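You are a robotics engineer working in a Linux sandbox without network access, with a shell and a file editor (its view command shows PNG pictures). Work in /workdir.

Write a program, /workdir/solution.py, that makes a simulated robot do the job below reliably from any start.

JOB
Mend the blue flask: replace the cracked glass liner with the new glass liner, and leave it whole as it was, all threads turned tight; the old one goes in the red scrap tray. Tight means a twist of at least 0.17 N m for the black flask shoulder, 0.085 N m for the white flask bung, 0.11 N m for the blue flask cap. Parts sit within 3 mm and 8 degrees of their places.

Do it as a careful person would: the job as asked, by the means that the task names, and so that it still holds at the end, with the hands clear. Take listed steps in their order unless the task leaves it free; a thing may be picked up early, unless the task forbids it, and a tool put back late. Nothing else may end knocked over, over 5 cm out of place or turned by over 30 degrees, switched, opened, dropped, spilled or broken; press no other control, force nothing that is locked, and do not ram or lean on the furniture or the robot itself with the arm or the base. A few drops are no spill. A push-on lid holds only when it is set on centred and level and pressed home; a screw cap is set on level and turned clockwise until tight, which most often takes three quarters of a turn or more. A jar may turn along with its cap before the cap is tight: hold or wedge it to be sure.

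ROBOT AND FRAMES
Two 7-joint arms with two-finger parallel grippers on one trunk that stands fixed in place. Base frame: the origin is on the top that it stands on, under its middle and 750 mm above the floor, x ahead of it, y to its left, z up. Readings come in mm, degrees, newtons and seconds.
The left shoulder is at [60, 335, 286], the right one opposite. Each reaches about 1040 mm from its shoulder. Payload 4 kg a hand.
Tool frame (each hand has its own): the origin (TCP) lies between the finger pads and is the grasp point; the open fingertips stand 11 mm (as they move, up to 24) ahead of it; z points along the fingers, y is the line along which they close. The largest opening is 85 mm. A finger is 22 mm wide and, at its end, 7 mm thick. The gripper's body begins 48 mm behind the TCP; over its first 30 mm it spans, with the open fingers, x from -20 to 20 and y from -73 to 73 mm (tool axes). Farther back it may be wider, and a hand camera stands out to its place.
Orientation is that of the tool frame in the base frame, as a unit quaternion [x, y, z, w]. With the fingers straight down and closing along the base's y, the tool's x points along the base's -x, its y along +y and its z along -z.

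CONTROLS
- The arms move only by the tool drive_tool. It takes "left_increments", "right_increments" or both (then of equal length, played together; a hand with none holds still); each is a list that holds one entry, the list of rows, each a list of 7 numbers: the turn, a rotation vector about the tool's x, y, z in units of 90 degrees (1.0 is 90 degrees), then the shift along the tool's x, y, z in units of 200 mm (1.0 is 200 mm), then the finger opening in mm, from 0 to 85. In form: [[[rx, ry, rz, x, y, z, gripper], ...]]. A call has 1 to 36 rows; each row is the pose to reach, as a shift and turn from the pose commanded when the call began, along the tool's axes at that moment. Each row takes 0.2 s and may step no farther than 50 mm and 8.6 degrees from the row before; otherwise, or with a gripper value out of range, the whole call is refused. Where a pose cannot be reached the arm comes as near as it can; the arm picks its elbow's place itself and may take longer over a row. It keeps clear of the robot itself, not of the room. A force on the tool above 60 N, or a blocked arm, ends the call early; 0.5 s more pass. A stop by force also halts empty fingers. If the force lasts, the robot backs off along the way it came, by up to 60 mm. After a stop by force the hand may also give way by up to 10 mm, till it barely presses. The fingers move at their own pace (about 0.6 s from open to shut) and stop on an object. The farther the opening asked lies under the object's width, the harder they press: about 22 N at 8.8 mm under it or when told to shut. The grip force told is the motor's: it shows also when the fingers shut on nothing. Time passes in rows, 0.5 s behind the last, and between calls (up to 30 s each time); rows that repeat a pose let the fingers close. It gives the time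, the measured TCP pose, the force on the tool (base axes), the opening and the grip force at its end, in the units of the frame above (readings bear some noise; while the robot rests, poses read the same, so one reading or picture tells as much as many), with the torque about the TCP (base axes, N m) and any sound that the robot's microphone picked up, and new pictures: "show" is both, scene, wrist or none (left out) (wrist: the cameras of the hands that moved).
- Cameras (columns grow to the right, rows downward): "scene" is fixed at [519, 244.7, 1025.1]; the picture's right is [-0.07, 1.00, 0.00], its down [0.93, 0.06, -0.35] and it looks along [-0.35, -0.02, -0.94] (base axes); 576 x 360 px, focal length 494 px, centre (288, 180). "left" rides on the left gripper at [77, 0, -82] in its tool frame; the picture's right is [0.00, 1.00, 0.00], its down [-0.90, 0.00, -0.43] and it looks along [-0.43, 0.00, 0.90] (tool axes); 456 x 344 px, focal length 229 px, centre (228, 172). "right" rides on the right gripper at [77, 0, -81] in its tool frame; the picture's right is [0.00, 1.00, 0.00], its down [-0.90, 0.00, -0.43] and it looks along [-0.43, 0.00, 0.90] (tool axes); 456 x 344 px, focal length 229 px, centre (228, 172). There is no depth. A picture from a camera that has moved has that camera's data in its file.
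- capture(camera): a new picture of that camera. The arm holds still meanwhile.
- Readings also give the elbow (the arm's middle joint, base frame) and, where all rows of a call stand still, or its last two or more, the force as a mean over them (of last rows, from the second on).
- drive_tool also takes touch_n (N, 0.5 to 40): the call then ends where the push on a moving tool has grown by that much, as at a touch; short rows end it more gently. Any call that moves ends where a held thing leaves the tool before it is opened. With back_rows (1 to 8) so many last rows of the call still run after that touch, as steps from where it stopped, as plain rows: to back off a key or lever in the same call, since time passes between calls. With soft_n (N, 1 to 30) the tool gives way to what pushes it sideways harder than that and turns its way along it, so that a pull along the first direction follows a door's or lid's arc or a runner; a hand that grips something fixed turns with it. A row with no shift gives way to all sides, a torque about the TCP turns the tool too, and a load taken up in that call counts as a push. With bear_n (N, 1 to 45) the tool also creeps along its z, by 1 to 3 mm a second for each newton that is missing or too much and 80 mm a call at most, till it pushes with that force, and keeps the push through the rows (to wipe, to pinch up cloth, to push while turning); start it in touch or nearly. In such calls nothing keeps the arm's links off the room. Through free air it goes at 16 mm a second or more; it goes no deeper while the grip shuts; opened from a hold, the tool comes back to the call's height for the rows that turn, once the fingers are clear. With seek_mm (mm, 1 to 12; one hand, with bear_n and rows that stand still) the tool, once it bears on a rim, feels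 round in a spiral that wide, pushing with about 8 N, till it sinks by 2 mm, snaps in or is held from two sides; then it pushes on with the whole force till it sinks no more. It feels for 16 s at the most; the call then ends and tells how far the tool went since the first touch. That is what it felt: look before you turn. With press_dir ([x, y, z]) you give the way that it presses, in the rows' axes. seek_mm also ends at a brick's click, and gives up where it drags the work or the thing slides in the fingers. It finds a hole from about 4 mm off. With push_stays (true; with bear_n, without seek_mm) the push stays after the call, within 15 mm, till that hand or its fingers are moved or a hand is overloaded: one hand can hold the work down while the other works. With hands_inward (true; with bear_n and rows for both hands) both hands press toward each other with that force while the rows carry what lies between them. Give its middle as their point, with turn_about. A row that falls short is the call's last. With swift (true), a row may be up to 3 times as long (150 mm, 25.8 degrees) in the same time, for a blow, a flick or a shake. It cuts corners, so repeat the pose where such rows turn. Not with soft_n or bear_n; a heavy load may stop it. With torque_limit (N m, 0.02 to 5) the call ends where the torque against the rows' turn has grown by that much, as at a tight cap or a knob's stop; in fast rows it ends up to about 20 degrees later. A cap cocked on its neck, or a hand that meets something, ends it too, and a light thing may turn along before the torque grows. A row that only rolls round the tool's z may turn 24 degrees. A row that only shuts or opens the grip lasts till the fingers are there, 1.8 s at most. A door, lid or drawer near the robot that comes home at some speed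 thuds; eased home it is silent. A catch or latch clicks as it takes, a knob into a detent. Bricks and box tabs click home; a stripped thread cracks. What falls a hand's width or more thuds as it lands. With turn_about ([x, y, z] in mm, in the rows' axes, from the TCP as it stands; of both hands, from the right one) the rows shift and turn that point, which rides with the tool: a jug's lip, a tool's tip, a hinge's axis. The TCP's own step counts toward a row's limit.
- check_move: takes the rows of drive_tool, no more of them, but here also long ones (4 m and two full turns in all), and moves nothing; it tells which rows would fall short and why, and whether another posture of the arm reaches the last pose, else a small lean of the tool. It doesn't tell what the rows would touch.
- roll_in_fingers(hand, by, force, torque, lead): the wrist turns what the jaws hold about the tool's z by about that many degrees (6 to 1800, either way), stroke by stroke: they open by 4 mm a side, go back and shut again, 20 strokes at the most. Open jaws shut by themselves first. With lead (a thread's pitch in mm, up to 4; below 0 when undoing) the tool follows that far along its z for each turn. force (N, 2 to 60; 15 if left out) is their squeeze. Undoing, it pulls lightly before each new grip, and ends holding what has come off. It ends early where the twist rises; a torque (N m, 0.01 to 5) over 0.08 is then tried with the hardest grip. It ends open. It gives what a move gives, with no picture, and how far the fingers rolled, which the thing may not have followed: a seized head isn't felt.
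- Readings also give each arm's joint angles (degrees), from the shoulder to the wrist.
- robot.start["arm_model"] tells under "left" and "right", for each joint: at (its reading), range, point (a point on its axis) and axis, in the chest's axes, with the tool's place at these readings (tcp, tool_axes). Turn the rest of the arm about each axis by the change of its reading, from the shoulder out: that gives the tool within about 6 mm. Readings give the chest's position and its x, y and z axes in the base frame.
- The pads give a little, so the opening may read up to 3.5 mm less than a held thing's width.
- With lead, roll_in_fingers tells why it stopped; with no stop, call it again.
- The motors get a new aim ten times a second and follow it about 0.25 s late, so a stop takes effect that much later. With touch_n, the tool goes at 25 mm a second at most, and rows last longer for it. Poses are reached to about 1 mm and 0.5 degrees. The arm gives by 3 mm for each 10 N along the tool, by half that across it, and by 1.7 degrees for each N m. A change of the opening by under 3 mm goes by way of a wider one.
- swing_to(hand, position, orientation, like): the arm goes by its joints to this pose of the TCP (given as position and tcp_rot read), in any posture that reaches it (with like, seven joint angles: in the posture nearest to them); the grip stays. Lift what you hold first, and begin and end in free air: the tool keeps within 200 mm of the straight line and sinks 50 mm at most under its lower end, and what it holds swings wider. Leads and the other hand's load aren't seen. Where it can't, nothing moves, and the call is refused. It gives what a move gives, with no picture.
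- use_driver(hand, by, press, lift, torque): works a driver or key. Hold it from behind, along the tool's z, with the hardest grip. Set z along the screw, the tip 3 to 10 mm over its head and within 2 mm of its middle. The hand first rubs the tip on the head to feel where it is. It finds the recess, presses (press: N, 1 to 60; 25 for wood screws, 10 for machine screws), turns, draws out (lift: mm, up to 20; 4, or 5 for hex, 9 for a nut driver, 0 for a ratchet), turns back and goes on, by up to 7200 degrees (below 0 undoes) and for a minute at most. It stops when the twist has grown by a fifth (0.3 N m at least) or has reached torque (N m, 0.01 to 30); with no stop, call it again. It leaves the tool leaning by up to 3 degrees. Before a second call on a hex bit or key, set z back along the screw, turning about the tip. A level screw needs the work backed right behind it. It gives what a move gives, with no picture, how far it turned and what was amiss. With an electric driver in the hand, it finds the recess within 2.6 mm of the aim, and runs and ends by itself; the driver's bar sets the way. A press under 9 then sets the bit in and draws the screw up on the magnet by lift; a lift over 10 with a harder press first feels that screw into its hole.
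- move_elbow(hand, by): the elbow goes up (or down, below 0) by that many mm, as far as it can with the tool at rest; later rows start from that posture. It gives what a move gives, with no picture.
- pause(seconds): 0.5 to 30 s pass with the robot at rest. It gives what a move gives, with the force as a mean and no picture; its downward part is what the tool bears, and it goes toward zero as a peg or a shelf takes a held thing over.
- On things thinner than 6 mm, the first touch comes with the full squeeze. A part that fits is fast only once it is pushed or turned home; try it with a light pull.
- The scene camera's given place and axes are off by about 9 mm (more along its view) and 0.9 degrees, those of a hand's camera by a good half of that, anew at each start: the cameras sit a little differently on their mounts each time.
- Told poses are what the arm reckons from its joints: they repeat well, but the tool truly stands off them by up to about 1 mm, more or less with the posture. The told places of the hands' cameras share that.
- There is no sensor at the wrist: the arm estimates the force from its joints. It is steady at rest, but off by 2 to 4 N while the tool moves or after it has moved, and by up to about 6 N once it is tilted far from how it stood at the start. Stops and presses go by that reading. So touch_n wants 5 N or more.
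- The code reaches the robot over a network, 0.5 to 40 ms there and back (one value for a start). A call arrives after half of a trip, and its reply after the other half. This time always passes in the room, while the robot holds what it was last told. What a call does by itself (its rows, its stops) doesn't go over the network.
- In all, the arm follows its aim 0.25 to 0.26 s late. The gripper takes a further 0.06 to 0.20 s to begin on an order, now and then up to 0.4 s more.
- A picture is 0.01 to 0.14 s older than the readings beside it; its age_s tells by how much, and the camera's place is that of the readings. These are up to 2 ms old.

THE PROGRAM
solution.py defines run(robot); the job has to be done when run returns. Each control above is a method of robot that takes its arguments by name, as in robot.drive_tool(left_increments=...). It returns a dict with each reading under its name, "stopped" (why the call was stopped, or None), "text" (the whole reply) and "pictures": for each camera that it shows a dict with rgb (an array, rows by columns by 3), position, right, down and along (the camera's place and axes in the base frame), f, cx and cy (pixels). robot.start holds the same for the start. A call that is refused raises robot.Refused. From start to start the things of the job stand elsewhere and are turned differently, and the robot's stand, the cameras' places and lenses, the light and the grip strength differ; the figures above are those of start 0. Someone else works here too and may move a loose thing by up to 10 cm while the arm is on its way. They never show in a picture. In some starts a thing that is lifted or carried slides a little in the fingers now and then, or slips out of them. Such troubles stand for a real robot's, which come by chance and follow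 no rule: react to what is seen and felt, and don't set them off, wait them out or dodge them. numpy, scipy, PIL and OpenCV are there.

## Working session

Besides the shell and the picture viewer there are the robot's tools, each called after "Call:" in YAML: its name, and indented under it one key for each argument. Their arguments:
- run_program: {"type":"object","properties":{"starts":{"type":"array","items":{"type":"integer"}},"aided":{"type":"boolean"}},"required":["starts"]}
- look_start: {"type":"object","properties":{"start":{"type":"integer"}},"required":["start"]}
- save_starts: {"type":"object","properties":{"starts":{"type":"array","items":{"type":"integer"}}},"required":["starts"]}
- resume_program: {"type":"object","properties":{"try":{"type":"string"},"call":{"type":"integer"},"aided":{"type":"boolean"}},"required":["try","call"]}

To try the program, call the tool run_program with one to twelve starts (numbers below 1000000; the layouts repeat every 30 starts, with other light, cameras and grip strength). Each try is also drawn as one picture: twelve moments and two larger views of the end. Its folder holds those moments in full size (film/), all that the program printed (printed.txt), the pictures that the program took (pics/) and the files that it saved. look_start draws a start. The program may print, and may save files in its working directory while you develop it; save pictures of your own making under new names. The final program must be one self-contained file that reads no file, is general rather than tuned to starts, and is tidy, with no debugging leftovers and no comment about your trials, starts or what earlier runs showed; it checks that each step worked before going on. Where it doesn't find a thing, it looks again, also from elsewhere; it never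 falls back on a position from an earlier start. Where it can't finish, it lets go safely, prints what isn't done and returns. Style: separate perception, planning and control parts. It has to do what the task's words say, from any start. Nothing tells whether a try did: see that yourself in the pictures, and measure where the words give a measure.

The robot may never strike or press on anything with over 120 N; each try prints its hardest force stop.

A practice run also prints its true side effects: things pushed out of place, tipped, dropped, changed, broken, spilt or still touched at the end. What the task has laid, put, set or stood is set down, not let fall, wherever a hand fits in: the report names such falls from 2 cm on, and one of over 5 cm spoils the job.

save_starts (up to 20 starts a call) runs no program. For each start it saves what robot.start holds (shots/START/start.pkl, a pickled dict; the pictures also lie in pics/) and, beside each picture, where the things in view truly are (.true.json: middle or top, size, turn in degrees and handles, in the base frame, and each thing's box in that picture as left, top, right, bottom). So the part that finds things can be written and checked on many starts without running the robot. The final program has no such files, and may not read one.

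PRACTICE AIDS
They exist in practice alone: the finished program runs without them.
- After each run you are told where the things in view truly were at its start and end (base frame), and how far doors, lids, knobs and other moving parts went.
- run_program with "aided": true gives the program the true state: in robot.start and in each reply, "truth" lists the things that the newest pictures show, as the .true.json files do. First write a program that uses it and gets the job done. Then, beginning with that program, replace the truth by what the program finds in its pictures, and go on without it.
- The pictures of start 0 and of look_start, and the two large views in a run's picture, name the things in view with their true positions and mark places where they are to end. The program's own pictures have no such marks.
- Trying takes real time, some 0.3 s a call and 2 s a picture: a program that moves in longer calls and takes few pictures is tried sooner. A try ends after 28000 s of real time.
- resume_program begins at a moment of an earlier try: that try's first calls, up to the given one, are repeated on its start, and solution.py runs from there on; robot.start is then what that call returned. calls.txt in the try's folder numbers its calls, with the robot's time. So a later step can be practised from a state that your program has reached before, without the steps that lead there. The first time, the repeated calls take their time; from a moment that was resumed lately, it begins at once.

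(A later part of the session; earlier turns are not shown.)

Call:
run_program:
  starts: [150,154,155,137,131,139,114,115,116,117,118,119]
  aided: false

```text
start 150: the program ran to its end; ended at 726 s after 349 calls; force stops 0; side effects: none; picture: runs/074_start150/film.png
truly, at the start (base frame, mm): new glass liner middle [202.0, 464.0, 75.0], turned -29.0 degrees; black flask shoulder middle [175.0, 350.0, 146.0], turned 90.0 degrees; blue flask cap middle [175.0, 350.0, 171.0], turned 90.0 degrees; scrap tray top [153.0, 47.0, 4.0], turned 103.0 degrees; red scrap tray middle [153.0, 47.0, 18.0], turned 103.0 degrees; blue flask case middle [175.0, 350.0, 69.0], turned 90.0 degrees; address label middle [144.0, -180.0, 75.0], turned 90.0 degrees
truly, at the end (base frame, mm): new glass liner middle [175.0, 350.0, 91.0], turned -95.0 degrees; green buffer ring middle [175.0, 350.0, 143.0], turned 39.0 degrees; black flask shoulder middle [175.0, 350.0, 146.0], turned -69.0 degrees; blue flask cap middle [175.0, 350.0, 171.0], turned -69.0 degrees; cracked glass liner middle [156.0, 44.0, 79.0], turned 29.0 degrees; scrap tray top [153.0, 47.0, 4.0], turned 103.0 degrees
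truly, parts that move: brown mailer right outer wall turns from 90 (shut) to 0 (open) degrees: 0 at the start, 0 to 0 on the way, 0 at the end; brown mailer right front ear turns from 90 (shut) to 0 (open) degrees: -0 at the start, -0 to -0 on the way, -0 at the end; brown mailer right wall top turns from 90 (shut) to 0 (open) degrees: 0 at the start, 0 to 0 on the way, 0 at the end; brown mailer right inner wall turns from 90 (shut) to 0 (open) degrees: 0 at the start, 0 to 0 on the way, 0 at the end; brown mailer front wall turns from 90 (shut) to 0 (open) degrees: 0 at the start, 0 to 0 on the way, 0 at the end; brown mailer back wall turns from 90 (shut) to 0 (open) degrees: -0 at the start, -0 to -0 on the way, -0 at the end
The flask is mended.

start 154: the program ran to its end; ended at 890 s after 485 calls; force stops 0; side effects: none; picture: runs/074_start154/film.png
truly, at the start (base frame, mm): new glass liner middle [237.0, 519.0, 75.0], turned 88.0 degrees; black flask shoulder middle [175.0, 350.0, 146.0], turned 90.0 degrees; blue flask cap middle [175.0, 350.0, 171.0], turned 90.0 degrees; scrap tray top [257.0, 94.0, 4.0], turned 79.0 degrees; red scrap tray middle [257.0, 94.0, 18.0], turned 79.0 degrees; address label middle [144.0, -180.0, 75.0], turned 90.0 degrees; blue flask case middle [175.0, 350.0, 69.0], turned 90.0 degrees
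truly, at the end (base frame, mm): new glass liner middle [175.0, 351.0, 91.0], turned 53.0 degrees; green buffer ring middle [175.0, 351.0, 143.0], turned 94.0 degrees; black flask shoulder middle [175.0, 351.0, 146.0], turned -45.0 degrees; blue flask cap middle [175.0, 351.0, 171.0], turned -45.0 degrees; cracked glass liner middle [253.0, 96.0, 79.0], turned -67.0 degrees; scrap tray top [257.0, 94.0, 4.0], turned 79.0 degrees
truly, parts that move: brown mailer right outer wall turns from 90 (shut) to 0 (open) degrees: 0 at the start, 0 to 0 on the way, 0 at the end; brown mailer right wall top turns from 90 (shut) to 0 (open) degrees: 0 at the start, 0 to 0 on the way, 0 at the end; brown mailer right inner wall turns from 90 (shut) to 0 (open) degrees: 0 at the start, 0 to 0 on the way, 0 at the end; brown mailer front wall turns from 90 (shut) to 0 (open) degrees: 0 at the start, 0 to 0 on the way, 0 at the end; brown mailer right front ear turns from 90 (shut) to 0 (open) degrees: -0 at the start, -0 to -0 on the way, -0 at the end; brown mailer right back ear turns from 90 (shut) to 0 (open) degrees: 0 at the start, 0 to 0 on the way, 0 at the end; brown mailer back wall turns from 90 (shut) to 0 (open) degrees: -0 at the start, -0 to -0 on the way, -0 at the end
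The flask is mended.

start 155: the program ran to its end; ended at 799 s after 374 calls; force stops 0; side effects: none; picture: runs/074_start155/film.png
truly, at the start (base frame, mm): new glass liner middle [279.0, -484.0, 75.0], turned -165.0 degrees; black flask shoulder middle [175.0, -200.0, 146.0], turned -90.0 degrees; blue flask cap middle [175.0, -200.0, 171.0], turned -90.0 degrees; scrap tray top [177.0, 97.0, 4.0], turned -80.0 degrees; flask leaflet middle [478.0, -88.0, 133.0], turned -104.0 degrees; blue flask case middle [175.0, -200.0, 69.0], turned -90.0 degrees
truly, at the end (base frame, mm): black flask shoulder middle [175.0, -201.0, 146.0], turned 47.0 degrees; blue flask cap middle [175.0, -201.0, 171.0], turned 47.0 degrees; cracked glass liner middle [175.0, 99.0, 79.0], turned -26.0 degrees; scrap tray top [177.0, 97.0, 4.0], turned -80.0 degrees; address label middle [205.0, 330.0, 75.0], turned -90.0 degrees
truly, parts that move: brown mailer right inner wall turns from 90 (shut) to 0 (open) degrees: 0 at the start, 0 to 0 on the way, 0 at the end; brown mailer right wall top turns from 90 (shut) to 0 (open) degrees: 0 at the start, 0 to 0 on the way, 0 at the end
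Looking again: the new liner slipped out of the fingers.
Looking again: the new liner slipped out of the fingers.
The flask is mended.

start 137: the program ran to its end; ended at 919 s after 502 calls; force stops 0; side effects: none; picture: runs/074_start137/film.png
truly, at the start (base frame, mm): new glass liner middle [308.0, 428.0, 75.0], turned -46.0 degrees; black flask shoulder middle [175.0, 350.0, 146.0], turned 90.0 degrees; blue flask cap middle [175.0, 350.0, 171.0], turned 90.0 degrees; scrap tray top [228.0, 129.0, 4.0], turned 59.0 degrees; red scrap tray middle [228.0, 129.0, 18.0], turned 59.0 degrees; blue flask case middle [175.0, 350.0, 69.0], turned 90.0 degrees; address label middle [144.0, -180.0, 75.0], turned 90.0 degrees; label feeder middle [104.0, -180.0, 38.0], turned 90.0 degrees
truly, at the end (base frame, mm): new glass liner middle [174.0, 351.0, 91.0], turned -155.0 degrees; green buffer ring middle [174.0, 351.0, 143.0], turned 90.0 degrees; black flask shoulder middle [174.0, 351.0, 146.0], turned -52.0 degrees; blue flask cap middle [174.0, 351.0, 171.0], turned -52.0 degrees; cracked glass liner middle [228.0, 129.0, 79.0], turned 41.0 degrees; scrap tray top [228.0, 129.0, 4.0], turned 59.0 degrees
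truly, parts that move: brown mailer right outer wall turns from 90 (shut) to 0 (open) degrees: 0 at the start, 0 to 0 on the way, 0 at the end; brown mailer right front ear turns from 90 (shut) to 0 (open) degrees: -0 at the start, -0 to -0 on the way, -0 at the end; brown mailer right inner wall turns from 90 (shut) to 0 (open) degrees: 0 at the start, 0 to 0 on the way, 0 at the end; brown mailer front wall turns from 90 (shut) to 0 (open) degrees: 0 at the start, 0 to 0 on the way, 0 at the end; brown mailer right back ear turns from 90 (shut) to 0 (open) degrees: 0 at the start, 0 to 0 on the way, 0 at the end; brown mailer back wall turns from 90 (shut) to 0 (open) degrees: -0 at the start, -0 to -0 on the way, -0 at the end; brown mailer right wall top turns from 90 (shut) to 0 (open) degrees: 0 at the start, 0 to 0 on the way, 0 at the end
Looking again: the flask's top slipped out of the fingers.
The flask is mended.

start 131: the program ran to its end; ended at 697 s after 332 calls; force stops 0; side effects: none; picture: runs/074_start131/film.png
truly, at the start (base frame, mm): new glass liner middle [268.0, -237.0, 75.0], turned 57.0 degrees; black flask shoulder middle [175.0, -100.0, 146.0], turned -90.0 degrees; blue flask cap middle [175.0, -100.0, 171.0], turned -90.0 degrees; scrap tray top [191.0, 103.0, 4.0], turned -126.0 degrees; flask leaflet middle [463.0, -118.0, 133.0], turned -101.0 degrees; blue flask case middle [175.0, -100.0, 69.0], turned -90.0 degrees
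truly, at the end (base frame, mm): new glass liner middle [174.0, -100.0, 91.0], turned -102.0 degrees; black flask shoulder middle [174.0, -99.0, 146.0], turned 41.0 degrees; blue flask cap middle [174.0, -100.0, 171.0], turned 41.0 degrees; cracked glass liner middle [192.0, 103.0, 79.0], turned -75.0 degrees; scrap tray top [191.0, 103.0, 4.0], turned -126.0 degrees; address label middle [205.0, 430.0, 75.0], turned -90.0 degrees; label feeder middle [246.0, 430.0, 38.0], turned -90.0 degrees
The flask is mended.

start 139: the program ran to its end; ended at 707 s after 330 calls; force stops 0; side effects: none; picture: runs/074_start139/film.png
truly, at the start (base frame, mm): new glass liner middle [146.0, -118.0, 75.0], turned -152.0 degrees; black flask shoulder middle [175.0, -200.0, 146.0], turned -90.0 degrees; blue flask cap middle [175.0, -200.0, 171.0], turned -90.0 degrees; scrap tray top [178.0, 60.0, 4.0], turned -114.0 degrees; flask leaflet middle [442.0, -258.0, 133.0], turned -83.0 degrees
truly, at the end (base frame, mm): black flask shoulder middle [176.0, -200.0, 146.0], turned 29.0 degrees; blue flask cap middle [176.0, -200.0, 171.0], turned 29.0 degrees; cracked glass liner middle [180.0, 60.0, 79.0], turned -62.0 degrees; scrap tray top [178.0, 60.0, 4.0], turned -114.0 degrees; address label middle [206.0, 330.0, 75.0], turned -90.0 degrees
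truly, parts that move: brown mailer right inner wall turns from 90 (shut) to 0 (open) degrees: 0 at the start, 0 to 0 on the way, 0 at the end
The flask is mended.

start 114: the program ran to its end; ended at 786 s after 409 calls; force stops 0; side effects: none; picture: runs/074_start114/film.png
truly, at the start (base frame, mm): new glass liner middle [238.0, 526.0, 75.0], turned -64.0 degrees; black flask shoulder middle [175.0, 350.0, 146.0], turned 90.0 degrees; blue flask cap middle [175.0, 350.0, 171.0], turned 90.0 degrees
truly, at the end (base frame, mm): new glass liner middle [175.0, 349.0, 91.0], turned -111.0 degrees; green buffer ring middle [175.0, 349.0, 143.0], turned 98.0 degrees; black flask shoulder middle [175.0, 350.0, 146.0], turned -162.0 degrees; blue flask cap middle [175.0, 350.0, 171.0], turned -162.0 degrees; cracked glass liner middle [181.0, 57.0, 79.0], turned 147.0 degrees; scrap tray top [180.0, 58.0, 4.0], turned 65.0 degrees; blue flask case middle [175.0, 350.0, 69.0], turned 102.0 degrees
truly, parts that move: brown mailer right outer wall turns from 90 (shut) to 0 (open) degrees: 0 at the start, 0 to 0 on the way, 0 at the end; brown mailer right front ear turns from 90 (shut) to 0 (open) degrees: -0 at the start, -0 to -0 on the way, -0 at the end; brown mailer right inner wall turns from 90 (shut) to 0 (open) degrees: 0 at the start, 0 to 0 on the way, 0 at the end; brown mailer front wall turns from 90 (shut) to 0 (open) degrees: 0 at the start, 0 to 0 on the way, 0 at the end; brown mailer back wall turns from 90 (shut) to 0 (open) degrees: -0 at the start, -0 to -0 on the way, -0 at the end; brown mailer right wall top turns from 90 (shut) to 0 (open) degrees: 0 at the start, 0 to 0 on the way, 0 at the end
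The flask is mended.

start 115: the program ran to its end; ended at 731 s after 348 calls; force stops 0; side effects: none; picture: runs/074_start115/film.png
truly, at the start (base frame, mm): new glass liner middle [205.0, -431.0, 75.0], turned -147.0 degrees; black flask shoulder middle [175.0, -200.0, 146.0], turned -90.0 degrees; blue flask cap middle [175.0, -200.0, 171.0], turned -90.0 degrees; scrap tray top [204.0, 118.0, 4.0], turned -75.0 degrees; flask leaflet middle [450.0, -281.0, 133.0], turned -110.0 degrees
truly, at the end (base frame, mm): black flask shoulder middle [176.0, -200.0, 146.0], turned 35.0 degrees; blue flask cap middle [176.0, -200.0, 171.0], turned 35.0 degrees; cracked glass liner middle [207.0, 124.0, 79.0], turned -127.0 degrees; scrap tray top [204.0, 118.0, 4.0], turned -75.0 degrees; address label middle [206.0, 330.0, 75.0], turned -90.0 degrees; brown mailer right back ear middle [213.0, 557.0, 2.0], turned to 0.0 degrees (shut 90.0, open 0.0)
truly, parts that move: brown mailer right inner wall turns from 90 (shut) to 0 (open) degrees: 0 at the start, 0 to 0 on the way, 0 at the end; brown mailer right wall top turns from 90 (shut) to 0 (open) degrees: 0 at the start, 0 to 0 on the way, 0 at the end; brown mailer right back ear turns from 90 (shut) to 0 (open) degrees: 0 at the start, 0 to 0 on the way, 0 at the end; brown mailer right outer wall turns from 90 (shut) to 0 (open) degrees: 0 at the start, 0 to 0 on the way, 0 at the end
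The flask is mended.

start 116: the program ran to its end; ended at 746 s after 387 calls; force stops 0; side effects: none; picture: runs/074_start116/film.png
truly, at the start (base frame, mm): new glass liner middle [94.0, 620.0, 75.0], turned 19.0 degrees; black flask shoulder middle [175.0, 650.0, 146.0], turned 90.0 degrees; blue flask cap middle [175.0, 650.0, 171.0], turned 90.0 degrees; scrap tray top [223.0, 370.0, 4.0], turned 74.0 degrees; brown mailer right front ear middle [329.0, -107.0, 2.0], turned to -0.0 degrees (shut 90.0, open 0.0); address label middle [145.0, 120.0, 75.0], turned 90.0 degrees; brown mailer right inner wall middle [233.0, -19.0, 2.0], turned to 0.0 degrees (shut 90.0, open 0.0); brown mailer right wall top middle [233.0, -57.0, 2.0], turned to 0.0 degrees (shut 90.0, open 0.0); brown mailer right outer wall middle [233.0, -96.0, 2.0], turned to 0.0 degrees (shut 90.0, open 0.0); label feeder middle [104.0, 120.0, 38.0], turned 90.0 degrees; brown mailer front wall middle [330.0, -230.0, 2.0], turned to 0.0 degrees (shut 90.0, open 0.0); brown mailer right back ear middle [137.0, -107.0, 2.0], turned to 0.0 degrees (shut 90.0, open 0.0); brown mailer middle [233.0, -230.0, 2.0], turned 90.0 degrees; blue flask case middle [175.0, 650.0, 69.0], turned 90.0 degrees
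truly, at the end (base frame, mm): black flask shoulder middle [174.0, 650.0, 146.0], turned -129.0 degrees; blue flask cap middle [174.0, 650.0, 171.0], turned -129.0 degrees; cracked glass liner middle [224.0, 374.0, 79.0], turned 70.0 degrees; scrap tray top [223.0, 370.0, 4.0], turned 74.0 degrees; blue flask case middle [174.0, 650.0, 69.0], turned 95.0 degrees; red stopper box middle [215.0, -570.0, 14.0], turned 174.0 degrees; yellow seal pack middle [85.0, -560.0, 9.0], turned -173.0 degrees
truly, parts that move: brown mailer right front ear turns from 90 (shut) to 0 (open) degrees: -0 at the start, -0 to -0 on the way, -0 at the end; brown mailer right inner wall turns from 90 (shut) to 0 (open) degrees: 0 at the start, 0 to 0 on the way, 0 at the end; brown mailer right wall top turns from 90 (shut) to 0 (open) degrees: 0 at the start, 0 to 0 on the way, 0 at the end; brown mailer right outer wall turns from 90 (shut) to 0 (open) degrees: 0 at the start, 0 to 0 on the way, 0 at the end; brown mailer front wall turns from 90 (shut) to 0 (open) degrees: 0 at the start, 0 to 0 on the way, 0 at the end; brown mailer right back ear turns from 90 (shut) to 0 (open) degrees: 0 at the start, 0 to 0 on the way, 0 at the end; brown mailer left front ear turns from 90 (shut) to 0 (open) degrees: -0 at the start, -0 to -0 on the way, -0 at the end
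Looking again: the buffer ring is not on the fingers.
The flask is mended.

start 117: the program ran to its end; ended at 712 s after 340 calls; force stops 0; side effects: none; picture: runs/074_start117/film.png
truly, at the start (base frame, mm): new glass liner middle [316.0, -322.0, 75.0], turned -163.0 degrees; black flask shoulder middle [175.0, -100.0, 146.0], turned -90.0 degrees; blue flask cap middle [175.0, -100.0, 171.0], turned -90.0 degrees; scrap tray top [159.0, 146.0, 4.0], turned -88.0 degrees; flask leaflet middle [517.0, -116.0, 133.0], turned -89.0 degrees; blue flask case middle [175.0, -100.0, 69.0], turned -90.0 degrees
truly, at the end (base frame, mm): yellow centring ring middle [174.0, -100.0, 153.0], turned -121.0 degrees; orange lip seal middle [174.0, -100.0, 164.0], turned -121.0 degrees; black flask shoulder middle [174.0, -100.0, 146.0], turned 63.0 degrees; blue flask cap middle [174.0, -100.0, 171.0], turned 63.0 degrees; cracked glass liner middle [161.0, 148.0, 79.0], turned 172.0 degrees; label feeder middle [246.0, 430.0, 38.0], turned -90.0 degrees
truly, parts that move: brown mailer right inner wall turns from 90 (shut) to 0 (open) degrees: 0 at the start, 0 to 0 on the way, 0 at the end
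The flask is mended.

start 118: the program ran to its end; ended at 739 s after 377 calls; force stops 0; side effects: none; picture: runs/074_start118/film.png
truly, at the start (base frame, mm): new glass liner middle [227.0, -150.0, 75.0], turned 119.0 degrees; black flask shoulder middle [175.0, 0.0, 146.0], turned -90.0 degrees; blue flask cap middle [175.0, 0.0, 171.0], turned -90.0 degrees; scrap tray top [182.0, 181.0, 4.0], turned -95.0 degrees; flask leaflet middle [484.0, -61.0, 133.0], turned -99.0 degrees; red scrap tray middle [182.0, 181.0, 18.0], turned -95.0 degrees; blue flask case middle [175.0, 0.0, 69.0], turned -90.0 degrees
truly, at the end (base frame, mm): new glass liner middle [174.0, 0.0, 91.0], turned 135.0 degrees; black flask shoulder middle [174.0, 0.0, 146.0], turned 51.0 degrees; blue flask cap middle [174.0, 0.0, 171.0], turned 51.0 degrees; cracked glass liner middle [178.0, 183.0, 79.0], turned -141.0 degrees; scrap tray top [182.0, 181.0, 4.0], turned -95.0 degrees; address label middle [205.0, 530.0, 75.0], turned -90.0 degrees; label feeder middle [246.0, 530.0, 38.0], turned -90.0 degrees
The flask is mended.

start 119: the program ran to its end; ended at 389 s after 150 calls; force stops 0; side effects: none; picture: runs/074_start119/film.png
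truly, at the start (base frame, mm): new glass liner middle [232.0, -264.0, 75.0], turned 152.0 degrees; black flask shoulder middle [175.0, 0.0, 146.0], turned -90.0 degrees; blue flask cap middle [175.0, 0.0, 171.0], turned -90.0 degrees; scrap tray top [209.0, 212.0, 4.0], turned -87.0 degrees; flask leaflet middle [475.0, 27.0, 133.0], turned -83.0 degrees; red scrap tray middle [209.0, 212.0, 18.0], turned -87.0 degrees; blue flask case middle [175.0, 0.0, 69.0], turned -90.0 degrees
truly, at the end (base frame, mm): new glass liner middle [232.0, -264.0, 75.0], turned 152.0 degrees; green buffer ring middle [174.0, 0.0, 143.0], turned -77.0 degrees; yellow centring ring middle [174.0, 0.0, 153.0], turned -77.0 degrees; orange lip seal middle [175.0, 0.0, 164.0], turned -77.0 degrees; black flask shoulder middle [362.0, 636.0, 26.0], turned 124.0 degrees; blue flask cap middle [362.0, 636.0, 51.0], turned 124.0 degrees; cracked glass liner middle [174.0, 0.0, 91.0], turned -76.0 degrees; scrap tray top [209.0, 212.0, 4.0], turned -87.0 degrees; address label middle [206.0, 530.0, 75.0], turned -90.0 degrees; label feeder middle [246.0, 530.0, 38.0], turned -90.0 degrees
truly, parts that move: brown mailer right inner wall turns from 90 (shut) to 0 (open) degrees: 0 at the start, 0 to 0 on the way, 0 at the end; brown mailer right lid wing turns from 90 (shut) to 0 (open) degrees: 0 at the start, 0 to 0 on the way, 0 at the end; brown mailer right back ear turns from 90 (shut) to 0 (open) degrees: 0 at the start, 0 to 0 on the way, 0 at the end; brown mailer tuck flap turns from 90 (shut) to 0 (open) degrees: -0 at the start, -0 to -0 on the way, -0 at the end; brown mailer lid turns from 90 (shut) to 0 (open) degrees: -0 at the start, -0 to -0 on the way, -0 at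 the end
Stopped: there is no place to stand the flask's top. Not done: take the top off; take the upper rings off; take the buffer ring off; put the cracked liner in the scrap tray; put the new liner in; put the buffer ring back; put the upper rings back; put the top back; screw the shoulder tight; make sure that the cap is tight.
```

```bash
cd /workdir; cat tools/q.sh; grep -n "DBG" runs/074_start119/log.txt | head -30; sed -n 95,175p runs/074_start119/log.txt | cut -c1-260
```

```text
#!/bin/sh
# q.sh run start : log with only the wanted truths (env K = regex of names to keep)
python - "$1" "$2" "${3:-0}" "${4:-99999}" <<'P'
import re,sys,os
keep=os.environ.get('K','green|cracked|case'); n=0
for l in open(f'/workdir/runs/{sys.argv[1]}_start{sys.argv[2]}/log.txt'):
    l=l.rstrip()
    if l.startswith('#'): n=int(l.split()[0][1:])
    if not int(sys.argv[3])<=n<=int(sys.argv[4]): continue
    if ' look ' in l: w=l.split(); l=' '.join(w[:3]+[x for x in w[3:] if re.match(keep,x)])
    l=re.sub(r'STOP the force on the tool changed by as much','TOUCH',l); l=re.sub(r' tilt=0\.\d','',l); l=l.replace("{'touch_n': ","t").replace("{'bear_n': ","b").replace('.0}','').replace(', ',',')
    print(re.sub(r'  +',' ',l)[:int(os.environ.get('W',170))])
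P
54:DBG ledge 164.9 164.9
95:DBG ledge 170.2 164.9
109:DBG set down the flask's top 80.3 52.0
114:DBG set down the flask's top 79.6 52.0
123:DBG set down the flask's top 79.6 52.0
137:DBG set down the flask's top 79.3 52.0
147:DBG set down the flask's top 79.6 52.0
154:DBG set down the flask's top 79.4 52.0
DBG ledge 170.2 164.9
#92 [230.7] l n=7 {'bear_n': 3.0} p=[174.0, -0.1, 170.4] yaw=49 tilt=0.3 F=[-1.7, -2.0, 3.1] w=58.9 e=[165, 241, 683]   
#93 [231.7] l n=1  p=[173.3, 0.8, 169.2] yaw=49 tilt=0.3 F=[-2.4, -0.5, 0.4] w=80.0 e=[165, 241, 683]   
#94 [233.1] l n=4  p=[173.8, 0.6, 177.7] yaw=-250 tilt=0.3 F=[-1.4, -0.1, 0.2] w=80.0 e=[90, 223, 692]   
#95 [234.1] l n=2  p=[174.7, 1.3, 176.7] yaw=-251 tilt=0.3 F=[-1.8, -0.6, 0.1] w=80.0 e=[91, 225, 692]   
#96 [235.7] l n=1  p=[174.6, 1.2, 176.9] yaw=-251 tilt=0.3 F=[-1.5, -0.5, 0.1] w=60.0 e=[91, 225, 692]   
#97 [236.4] l n=1  p=[174.6, 1.2, 176.9] yaw=-251 tilt=0.3 F=[-1.5, -0.5, 0.1] w=60.0 e=[91, 225, 692]   
#98 [239.0] l n=10  p=[174.1, 1.0, 226.2] yaw=-251 tilt=0.4 F=[-2.0, 1.0, -2.2] w=60.0 e=[83, 256, 699]   
#99 [240.1] l n=3  p=[174.8, 1.0, 299.7] yaw=-251 tilt=0.4 F=[-3.5, 1.4, -0.8] w=59.6 e=[75, 286, 704]   
#100 look left 
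#101 [245.1] l n=22  p=[73.2, -96.2, 101.4] yaw=-259 tilt=0.1 F=[-2.1, -0.7, -1.6] w=59.6 e=[73, 112, 645]   
#102 [247.2] l n=15 {'touch_n': 7.0} p=[73.6, -96.2, 80.4] yaw=-259 tilt=0.1 F=[-1.5, -0.5, -0.4] w=59.6 e=[74, 99, 637]  STOP the force on the tool changed by as much 
#103 [248.2] l n=2  p=[73.8, -95.5, 84.6] yaw=-258 tilt=0.1 F=[-1.3, -0.5, -0.7] w=59.6 e=[73, 102, 638]   
#104 [249.8] l n=20 {'touch_n': 7.0} p=[74.0, -95.9, 80.3] yaw=-258 tilt=0.2 F=[-1.2, 0.0, 0.0] w=59.6 e=[74, 99, 637]  STOP the force on the tool changed by as much 
DBG set down the flask's top 80.3 52.0
#105 [257.1] l n=30  p=[301.7, -166.5, 102.0] yaw=6 tilt=0.3 F=[-2.1, -1.2, -1.4] w=59.6 e=[232, 86, 583]   
#106 [259.3] l n=15 {'touch_n': 7.0} p=[302.8, -166.8, 79.6] yaw=6 tilt=0.3 F=[-1.3, 0.3, -0.7] w=59.6 e=[238, 79, 572]  STOP the force on the tool changed by as much 
#107 [260.3] l n=2  p=[301.0, -167.5, 83.3] yaw=6 tilt=0.2 F=[-1.4, -0.3, -1.4] w=59.6 e=[239, 81, 574]   
#108 [262.0] l n=20 {'touch_n': 7.0} p=[300.8, -167.9, 79.6] yaw=6 tilt=0.2 F=[-1.8, -0.8, -0.3] w=59.6 e=[239, 80, 572]  STOP the force on the tool changed by as much 
DBG set down the flask's top 79.6 52.0
#109 [270.3] l n=33  p=[338.5, 137.2, 418.8] yaw=-215 tilt=0.4 F=[-0.8, -0.1, -1.7] w=59.6 e=[82, 318, 706]   
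#110 look left 
#111 [278.2] l n=29  p=[149.2, 87.5, 418.9] yaw=-10 tilt=0.3 F=[-1.6, -0.1, -1.9] w=59.6 e=[39, 381, 703]   
#112 look left 
#113 [283.8] l n=22  p=[362.0, 325.2, 100.4] yaw=59 tilt=0.5 F=[-0.1, 0.2, -2.4] w=59.6 e=[204, 277, 678]   
#114 [285.9] l n=15 {'touch_n': 7.0} p=[362.1, 324.3, 79.7] yaw=59 tilt=0.3 F=[-2.2, -1.3, -0.4] w=59.6 e=[227, 277, 668]  STOP the force on the tool changed by as much 
#115 [286.8] l n=2  p=[362.0, 324.5, 83.9] yaw=59 tilt=0.4 F=[-2.4, -0.7, -1.5] w=59.6 e=[220, 275, 670]   
#116 [288.3] l n=20 {'touch_n': 7.0} p=[362.3, 324.7, 79.6] yaw=59 tilt=0.3 F=[-2.2, -1.7, -0.8] w=59.6 e=[226, 275, 669]  STOP the force on the tool changed by as much 
DBG set down the flask's top 79.6 52.0
#117 [292.7] l n=19  p=[362.2, 323.6, 251.9] yaw=59 tilt=0.1 F=[-2.0, 0.0, -1.7] w=59.6 e=[83, 323, 705]   
#118 [300.4] l n=30  p=[332.6, 328.4, 392.7] yaw=-132 tilt=0.1 F=[-2.5, -0.5, -1.5] w=59.6 e=[20, 352, 703]   
#119 [303.7] l n=14  p=[319.4, 330.2, 419.7] yaw=-60 tilt=0.3 F=[-1.2, 0.0, -2.1] w=59.6 e=[6, 348, 702]   
#120 look left 
#121 [311.4] l n=29  p=[192.8, 50.7, 420.1] yaw=-230 tilt=0.3 F=[-1.7, -0.3, -1.6] w=59.6 e=[62, 336, 706]   
#122 [313.2] l n=6  p=[175.2, 11.4, 420.6] yaw=-250 tilt=0.1 F=[-2.6, 0.0, -1.5] w=59.6 e=[80, 310, 705]   
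#123 look left 
#124 [318.9] l n=19  p=[400.3, 330.7, 419.6] yaw=-180 tilt=0.3 F=[-1.7, -1.5, -0.9] w=59.6 e=[87, 327, 706]   
#125 look left 
#126 [324.7] l n=22  p=[288.6, 47.1, 102.2] yaw=-121 tilt=0.3 F=[-2.5, 1.0, -1.1] w=59.6 e=[171, 190, 667]   
#127 [326.9] l n=15 {'touch_n': 7.0} p=[288.6, 47.7, 79.6] yaw=-121 tilt=0.2 F=[-2.1, 0.7, -0.4] w=59.6 e=[183, 174, 656]  STOP the force on the tool changed by as much 
#128 [327.8] l n=2  p=[290.3, 48.1, 83.2] yaw=-121 tilt=0.3 F=[-2.0, -0.4, -1.9] w=59.6 e=[183, 178, 658]   
#129 [329.4] l n=20 {'touch_n': 7.0} p=[290.1, 48.2, 79.3] yaw=-121 tilt=0.3 F=[-2.2, 0.6, -0.2] w=59.6 e=[185, 175, 657]  STOP the force on the tool changed by as much 
DBG set down the flask's top 79.3 52.0
#130 [338.0] l n=34  p=[275.3, 149.8, 400.3] yaw=72 tilt=0.4 F=[-1.3, -0.1, -2.9] w=59.6 e=[40, 357, 705]   
#131 [340.3] l n=9  p=[270.9, 179.5, 420.7] yaw=25 tilt=0.4 F=[-1.6, 1.0, -2.0] w=59.6 e=[27, 378, 703]   
#132 [341.2] l n=2  p=[273.1, 181.0, 420.2] yaw=25 tilt=0.1 F=[-1.7, 0.3, -0.8] w=59.6 e=[28, 377, 702]   
#133 look left 
#134 [347.8] l n=24  p=[317.3, 332.2, 322.8] yaw=-167 tilt=0.3 F=[-2.1, -0.6, -0.9] w=59.6 e=[10, 350, 702]   
#135 [352.7] l n=22  p=[349.7, 443.5, 102.1] yaw=-49 tilt=0.3 F=[-0.4, 0.9, -0.3] w=59.6 e=[213, 345, 678]   
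#136 [354.7] l n=15 {'touch_n': 7.0} p=[350.3, 443.4, 79.3] yaw=-49 tilt=0.3 F=[-0.5, -0.6, 0.2] w=59.6 e=[235, 354, 668]  STOP the force on the tool changed by as much 
#137 [355.7] l n=2  p=[350.3, 443.5, 83.9] yaw=-48 tilt=0.3 F=[-1.1, -0.6, -1.6] w=59.6 e=[231, 349, 669]   
#138 [357.2] l n=20 {'touch_n': 7.0} p=[349.6, 444.3, 79.6] yaw=-48 tilt=0.2 F=[-2.0, -0.4, -0.9] w=59.6 e=[236, 351, 667]  STOP the force on the tool changed by as much 
DBG set down the flask's top 79.6 52.0
#139 [364.5] l n=29  p=[339.9, 525.5, 419.3] yaw=-145 tilt=0.2 F=[-1.0, -1.1, -1.5] w=59.6 e=[87, 338, 706]   
#140 look left 
#141 [371.9] l n=30  p=[362.5, 635.9, 101.5] yaw=-5 tilt=0.0 F=[-2.3, -0.5, -1.2] w=59.6 e=[313, 400, 613]   
#142 [374.1] l n=15 {'touch_n': 7.0} p=[362.3, 635.4, 79.6] yaw=-5 tilt=0.1 F=[-2.3, -1.0, 0.3] w=59.6 e=[323, 409, 603]  STOP the force on the tool changed by as much 
#143 [375.0] l n=2  p=[362.7, 636.4, 83.7] yaw=-4 tilt=0.0 F=[-0.8, 0.1, -0.5] w=59.6 e=[322, 408, 605]   
#144 [376.5] l n=20 {'touch_n': 7.0} p=[362.5, 635.9, 79.4] yaw=-4 tilt=0.0 F=[-2.0, -0.5, 1.2] w=59.6 e=[324, 408, 604]  STOP the force on the tool changed by as much 
DBG set down the flask's top 79.4 52.0
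#145 [377.5] l n=7 {'touch_n': 7.0} p=[362.3, 636.1, 79.4] yaw=-4 tilt=0.0 F=[-2.7, 0.5, 1.1] w=59.6 e=[324, 408, 604]  STOP the force on the tool changed by as much 
#146 [378.4] l n=2  p=[362.0, 635.8, 83.3] yaw=-5 tilt=0.1 F=[-1.9, -0.1, -0.5] w=59.6 e=[322, 407, 606]   
#147 [379.7] l n=19 {'touch_n': 7.0} p=[361.8, 636.3, 79.6] yaw=-5 tilt=0.1 F=[-2.0, -1.1, 0.6] w=59.6 e=[324, 410, 604]  STOP the force on the tool changed by as much 
#148 [380.7] l n=1  p=[361.8, 636.3, 79.6] yaw=-5 tilt=0.0 F=[-2.0, -1.2, 0.6] w=80.5 e=[324, 410, 604]   
#149 [387.8] l n=33  p=[170.3, 565.0, 449.7] yaw=-115 tilt=0.2 F=[-1.4, -0.6, -0.4] w=80.5 e=[-39, 338, 694] [0, -14, 47, 88, 10, 101, -16]  
#150 [388.9] swingl n=0  p=[170.3, 565.2, 449.7] yaw=-115 tilt=0.2 F=[-1.9, -0.3, 0.1] w=80.5 e=[-24, 325, 697] [-8, -12, 42, 87, 8, 100, -12]  
Stopped: there is no place to stand the flask's top. Not done: take the top off; take the upper rings off; take the buffer ring off; put the cracked liner in the scrap tray; put the new liner in; put the buffer ring back; put the upper rings back; put the top 
```

View /workdir/runs/074_start119/film.png

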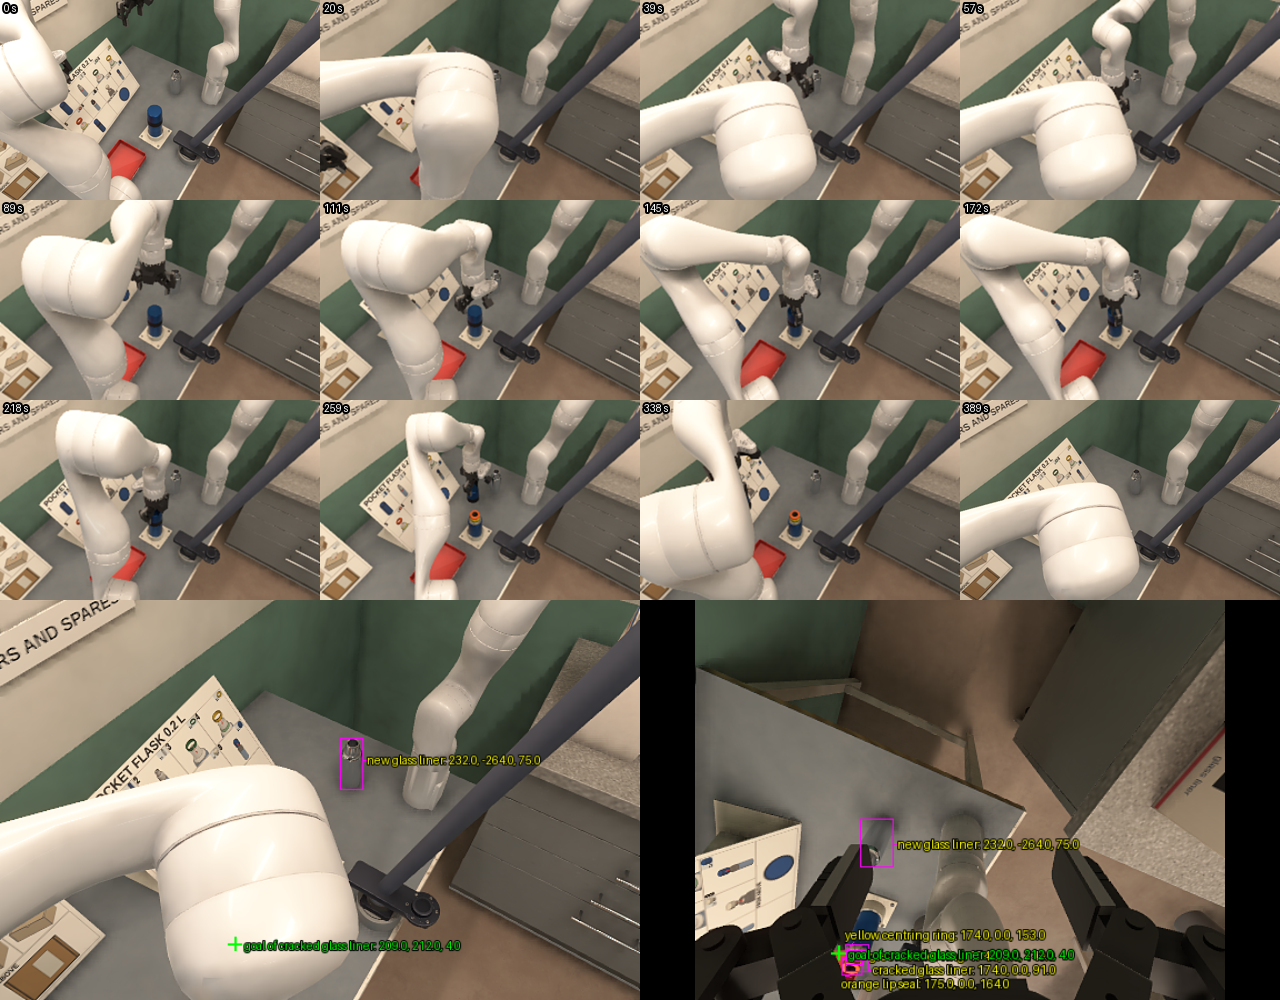

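```bash
cd /workdir && for s in 137 155; do echo == $s; grep -n -B7 -A3 "Looking again" runs/074_start$s/log.txt | cut -c1-200; done; echo; grep -H "DBG set down" runs/07[34]_start*/log.txt runs/067_start*/log.txt | awk '{d=$(NF-1)-$NF; if (d>2.5||d<-2.5) print}' | cut -c1-120; echo; grep -H "DBG insert" runs/07[34]_start*/log.txt runs/067_start*/log.txt | awk '{d=$(NF-1)-$NF; if (d>2.5||d<-2.5) print}' | cut -c1-120 | awk -F: '{c[$1]++; l[$1]=$2} END{for(k in c) print k,c[k],l[k]}' | sort
```

```text
== 137
448-DBG hover the flask's top [310.1 276.1] None
449-#394 [725.4] r n=2  p=[309.9, 275.4, 110.1] yaw=17 tilt=0.4 F=[0.0, 1.3, 0.9] w=80.9 e=[281, -30, 479]   
450-#395 [728.4] r n=12 {'touch_n': 7.0} p=[309.8, 274.9, 52.4] yaw=17 tilt=0.4 F=[-0.9, 0.0, 0.8] w=80.9 e=[290, -22, 457]   
451-#396 [729.3] r n=2  p=[310.1, 275.8, 52.2] yaw=17 tilt=0.5 F=[-1.9, 0.3, 0.3] w=80.9 e=[289, -22, 455]   
452-#397 [730.9] r n=1  p=[310.1, 275.8, 52.4] yaw=17 tilt=0.3 F=[-1.1, 1.6, 1.3] w=58.9 e=[291, -21, 455]   
453-#398 [732.2] r n=4  p=[309.9, 275.3, 82.2] yaw=17 tilt=0.3 F=[-0.8, 0.0, -0.9] w=58.9 e=[286, -26, 469]   
454-#399 [734.8] r n=36  p=[307.9, 277.3, 253.6] yaw=-0 tilt=0.2 F=[-0.3, -0.1, 0.6] w=0.0 e=[242, -23, 511]  STOP the held thing left the tool; the comman heard: thud
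455:Looking again: the flask's top slipped out of the fingers.
456-#400 [736.1] r n=1  p=[308.2, 277.3, 253.2] yaw=-0 tilt=0.2 F=[-0.4, 0.3, 0.8] w=80.0 e=[242, -23, 511]   
457-#401 [737.0] r n=2  p=[308.2, 277.3, 253.2] yaw=-0 tilt=0.2 F=[-0.2, 0.1, 0.9] w=80.0 e=[242, -23, 511]   
458-#402 [737.8] r n=1  p=[308.2, 277.3, 253.2] yaw=-0 tilt=0.2 F=[-0.2, -0.1, 0.8] w=80.0 e=[242, -23, 511]   
== 155
168-#152 [356.6] r n=3  p=[279.8, -484.3, 195.1] yaw=-125 tilt=8.1 F=[2.0, 1.6, 1.3] w=56.0 e=[95, -332, 705]   
169-#153 look right 
170-DBG hover the new liner [ 280.7 -484.9] [ 280.43820935 -485.68516471]
171-#154 [357.6] r n=2  p=[280.6, -486.3, 185.0] yaw=-125 tilt=8.1 F=[2.0, 1.7, 1.5] w=56.0 e=[106, -330, 704]   
172-#155 [359.5] r n=7 {'touch_n': 7.0} p=[279.9, -486.1, 150.7] yaw=-125 tilt=8.1 F=[0.6, 0.6, 1.6] w=56.0 e=[143, -330, 697]   
173-#156 [361.2] r n=1  p=[280.3, -486.2, 151.0] yaw=-125 tilt=8.2 F=[0.2, 1.8, 1.2] w=33.1 e=[142, -331, 699]   
174-#157 [363.2] r n=4  p=[280.2, -486.3, 180.7] yaw=-125 tilt=8.0 F=[1.1, 2.3, 0.3] w=0.0 e=[109, -332, 704]  STOP the held thing left the tool; the comman 
175:Looking again: the new liner slipped out of the fingers.
176-#158 [364.3] r n=1  p=[280.2, -486.3, 180.6] yaw=-125 tilt=8.0 F=[1.2, 2.1, 0.3] w=56.3 e=[109, -332, 704]   
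177-#159 [365.4] r n=3  p=[280.2, -486.1, 235.6] yaw=-125 tilt=7.9 F=[1.0, 0.7, -0.3] w=56.3 e=[61, -335, 706]   
178-#160 [366.2] r n=1  p=[280.2, -486.2, 235.5] yaw=-125 tilt=8.0 F=[1.0, 0.7, -0.1] w=56.3 e=[62, -336, 706]   
--
196-#177 [410.2] r n=3  p=[281.7, -486.3, 195.5] yaw=-135 tilt=8.2 F=[1.1, 1.4, 1.4] w=56.3 e=[108, -329, 704]   
197-#178 look right 
198-DBG hover the new liner [ 281.7 -486.3] [ 281.20212298 -486.78244021]
199-#179 [411.2] r n=2  p=[281.2, -487.3, 185.8] yaw=-135 tilt=8.2 F=[2.5, 2.5, 0.7] w=56.3 e=[116, -327, 703]   
200-#180 [413.1] r n=7 {'touch_n': 7.0} p=[281.3, -487.0, 151.4] yaw=-135 tilt=8.2 F=[1.6, 2.2, 2.4] w=56.3 e=[154, -326, 696]   
201-#181 [414.8] r n=1  p=[281.2, -486.9, 151.5] yaw=-135 tilt=8.2 F=[1.5, 1.9, 2.1] w=33.7 e=[152, -327, 696]   
202-#182 [416.1] r n=4  p=[281.0, -486.7, 181.3] yaw=-135 tilt=8.2 F=[0.9, 0.6, -0.8] w=0.0 e=[121, -327, 702]   
203:Looking again: the new liner slipped out of the fingers.
204-#183 [417.3] r n=1  p=[281.0, -486.8, 181.2] yaw=-135 tilt=8.2 F=[1.0, 0.6, -0.6] w=55.6 e=[121, -327, 702]   
205-#184 [418.4] r n=3  p=[281.3, -486.9, 235.3] yaw=-135 tilt=8.2 F=[0.3, 0.9, -0.1] w=55.6 e=[74, -334, 705]   
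206-#185 [419.1] r n=1  p=[280.9, -486.7, 235.5] yaw=-135 tilt=8.2 F=[0.5, 0.9, -0.1] w=55.6 e=[72, -334, 706]   

runs/074_start119/log.txt:DBG set down the flask's top 80.3 52.0
runs/074_start119/log.txt:DBG set down the flask's top 79.6 52.0
runs/074_start119/log.txt:DBG set down the flask's top 79.6 52.0
runs/074_start119/log.txt:DBG set down the flask's top 79.3 52.0
runs/074_start119/log.txt:DBG set down the flask's top 79.6 52.0
runs/074_start119/log.txt:DBG set down the flask's top 79.4 52.0

runs/067_start100/log.txt 2 DBG insert [-1.3  0. ] 246.3 167.0
runs/067_start101/log.txt 4 DBG insert [0. 0.] 181.6 177.0
runs/067_start102/log.txt 3 DBG insert [-0.7 -1.1] 246.8 167.0
runs/067_start103/log.txt 7 DBG insert [0. 0.] 182.8 177.0
runs/067_start105/log.txt 3 DBG insert [0. 0.] 181.7 177.0
runs/067_start106/log.txt 1 DBG insert [0. 0.] 246.6 167.0
runs/067_start107/log.txt 2 DBG insert [-1.3  0. ] 246.3 167.0
runs/067_start108/log.txt 4 DBG insert [-0.6  1.1] 246.5 167.0
runs/067_start110/log.txt 3 DBG insert [-0.7 -1.1] 246.8 167.0
runs/073_start112/log.txt 3 DBG insert [-0.7 -1.1] 247.1 167.0
runs/073_start113/log.txt 1 DBG insert [0. 0.] 246.9 167.0
runs/073_start121/log.txt 3 DBG insert [0. 0.] 181.7 177.0
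runs/073_start122/log.txt 1 DBG insert [0. 0.] 181.0 177.0
runs/073_start123/log.txt 2 DBG insert [-1.3  0. ] 246.9 167.0
runs/073_start124/log.txt 3 DBG insert [-0.7 -1.1] 246.4 167.0
runs/073_start126/log.txt 3 DBG insert [-0.7 -1.1] 246.9 167.0
runs/073_start127/log.txt 1 DBG insert [0. 0.] 182.1 177.0
runs/074_start114/log.txt 15 DBG insert [0. 0.] 181.8 177.0
runs/074_start115/log.txt 6 DBG insert [0.7 1.1] 246.3 167.0
runs/074_start116/log.txt 9 DBG insert [-0.7  0. ] 182.9 177.0
runs/074_start117/log.txt 1 DBG insert [0. 0.] 245.9 167.0
runs/074_start118/log.txt 7 DBG insert [ 1.3 -0. ] 246.7 167.0
runs/074_start131/log.txt 2 DBG insert [0. 0.] 180.6 177.0
runs/074_start137/log.txt 24 DBG insert [-0.4 -0.6] 181.0 177.0
runs/074_start139/log.txt 1 DBG insert [0. 0.] 181.9 177.0
runs/074_start150/log.txt 5 DBG insert [0. 0.] 180.9 177.0
runs/074_start154/log.txt 26 DBG insert [ 0.6 -3.4] 247.3 167.0
runs/074_start155/log.txt 1 DBG insert [0. 0.] 247.0 167.0
```

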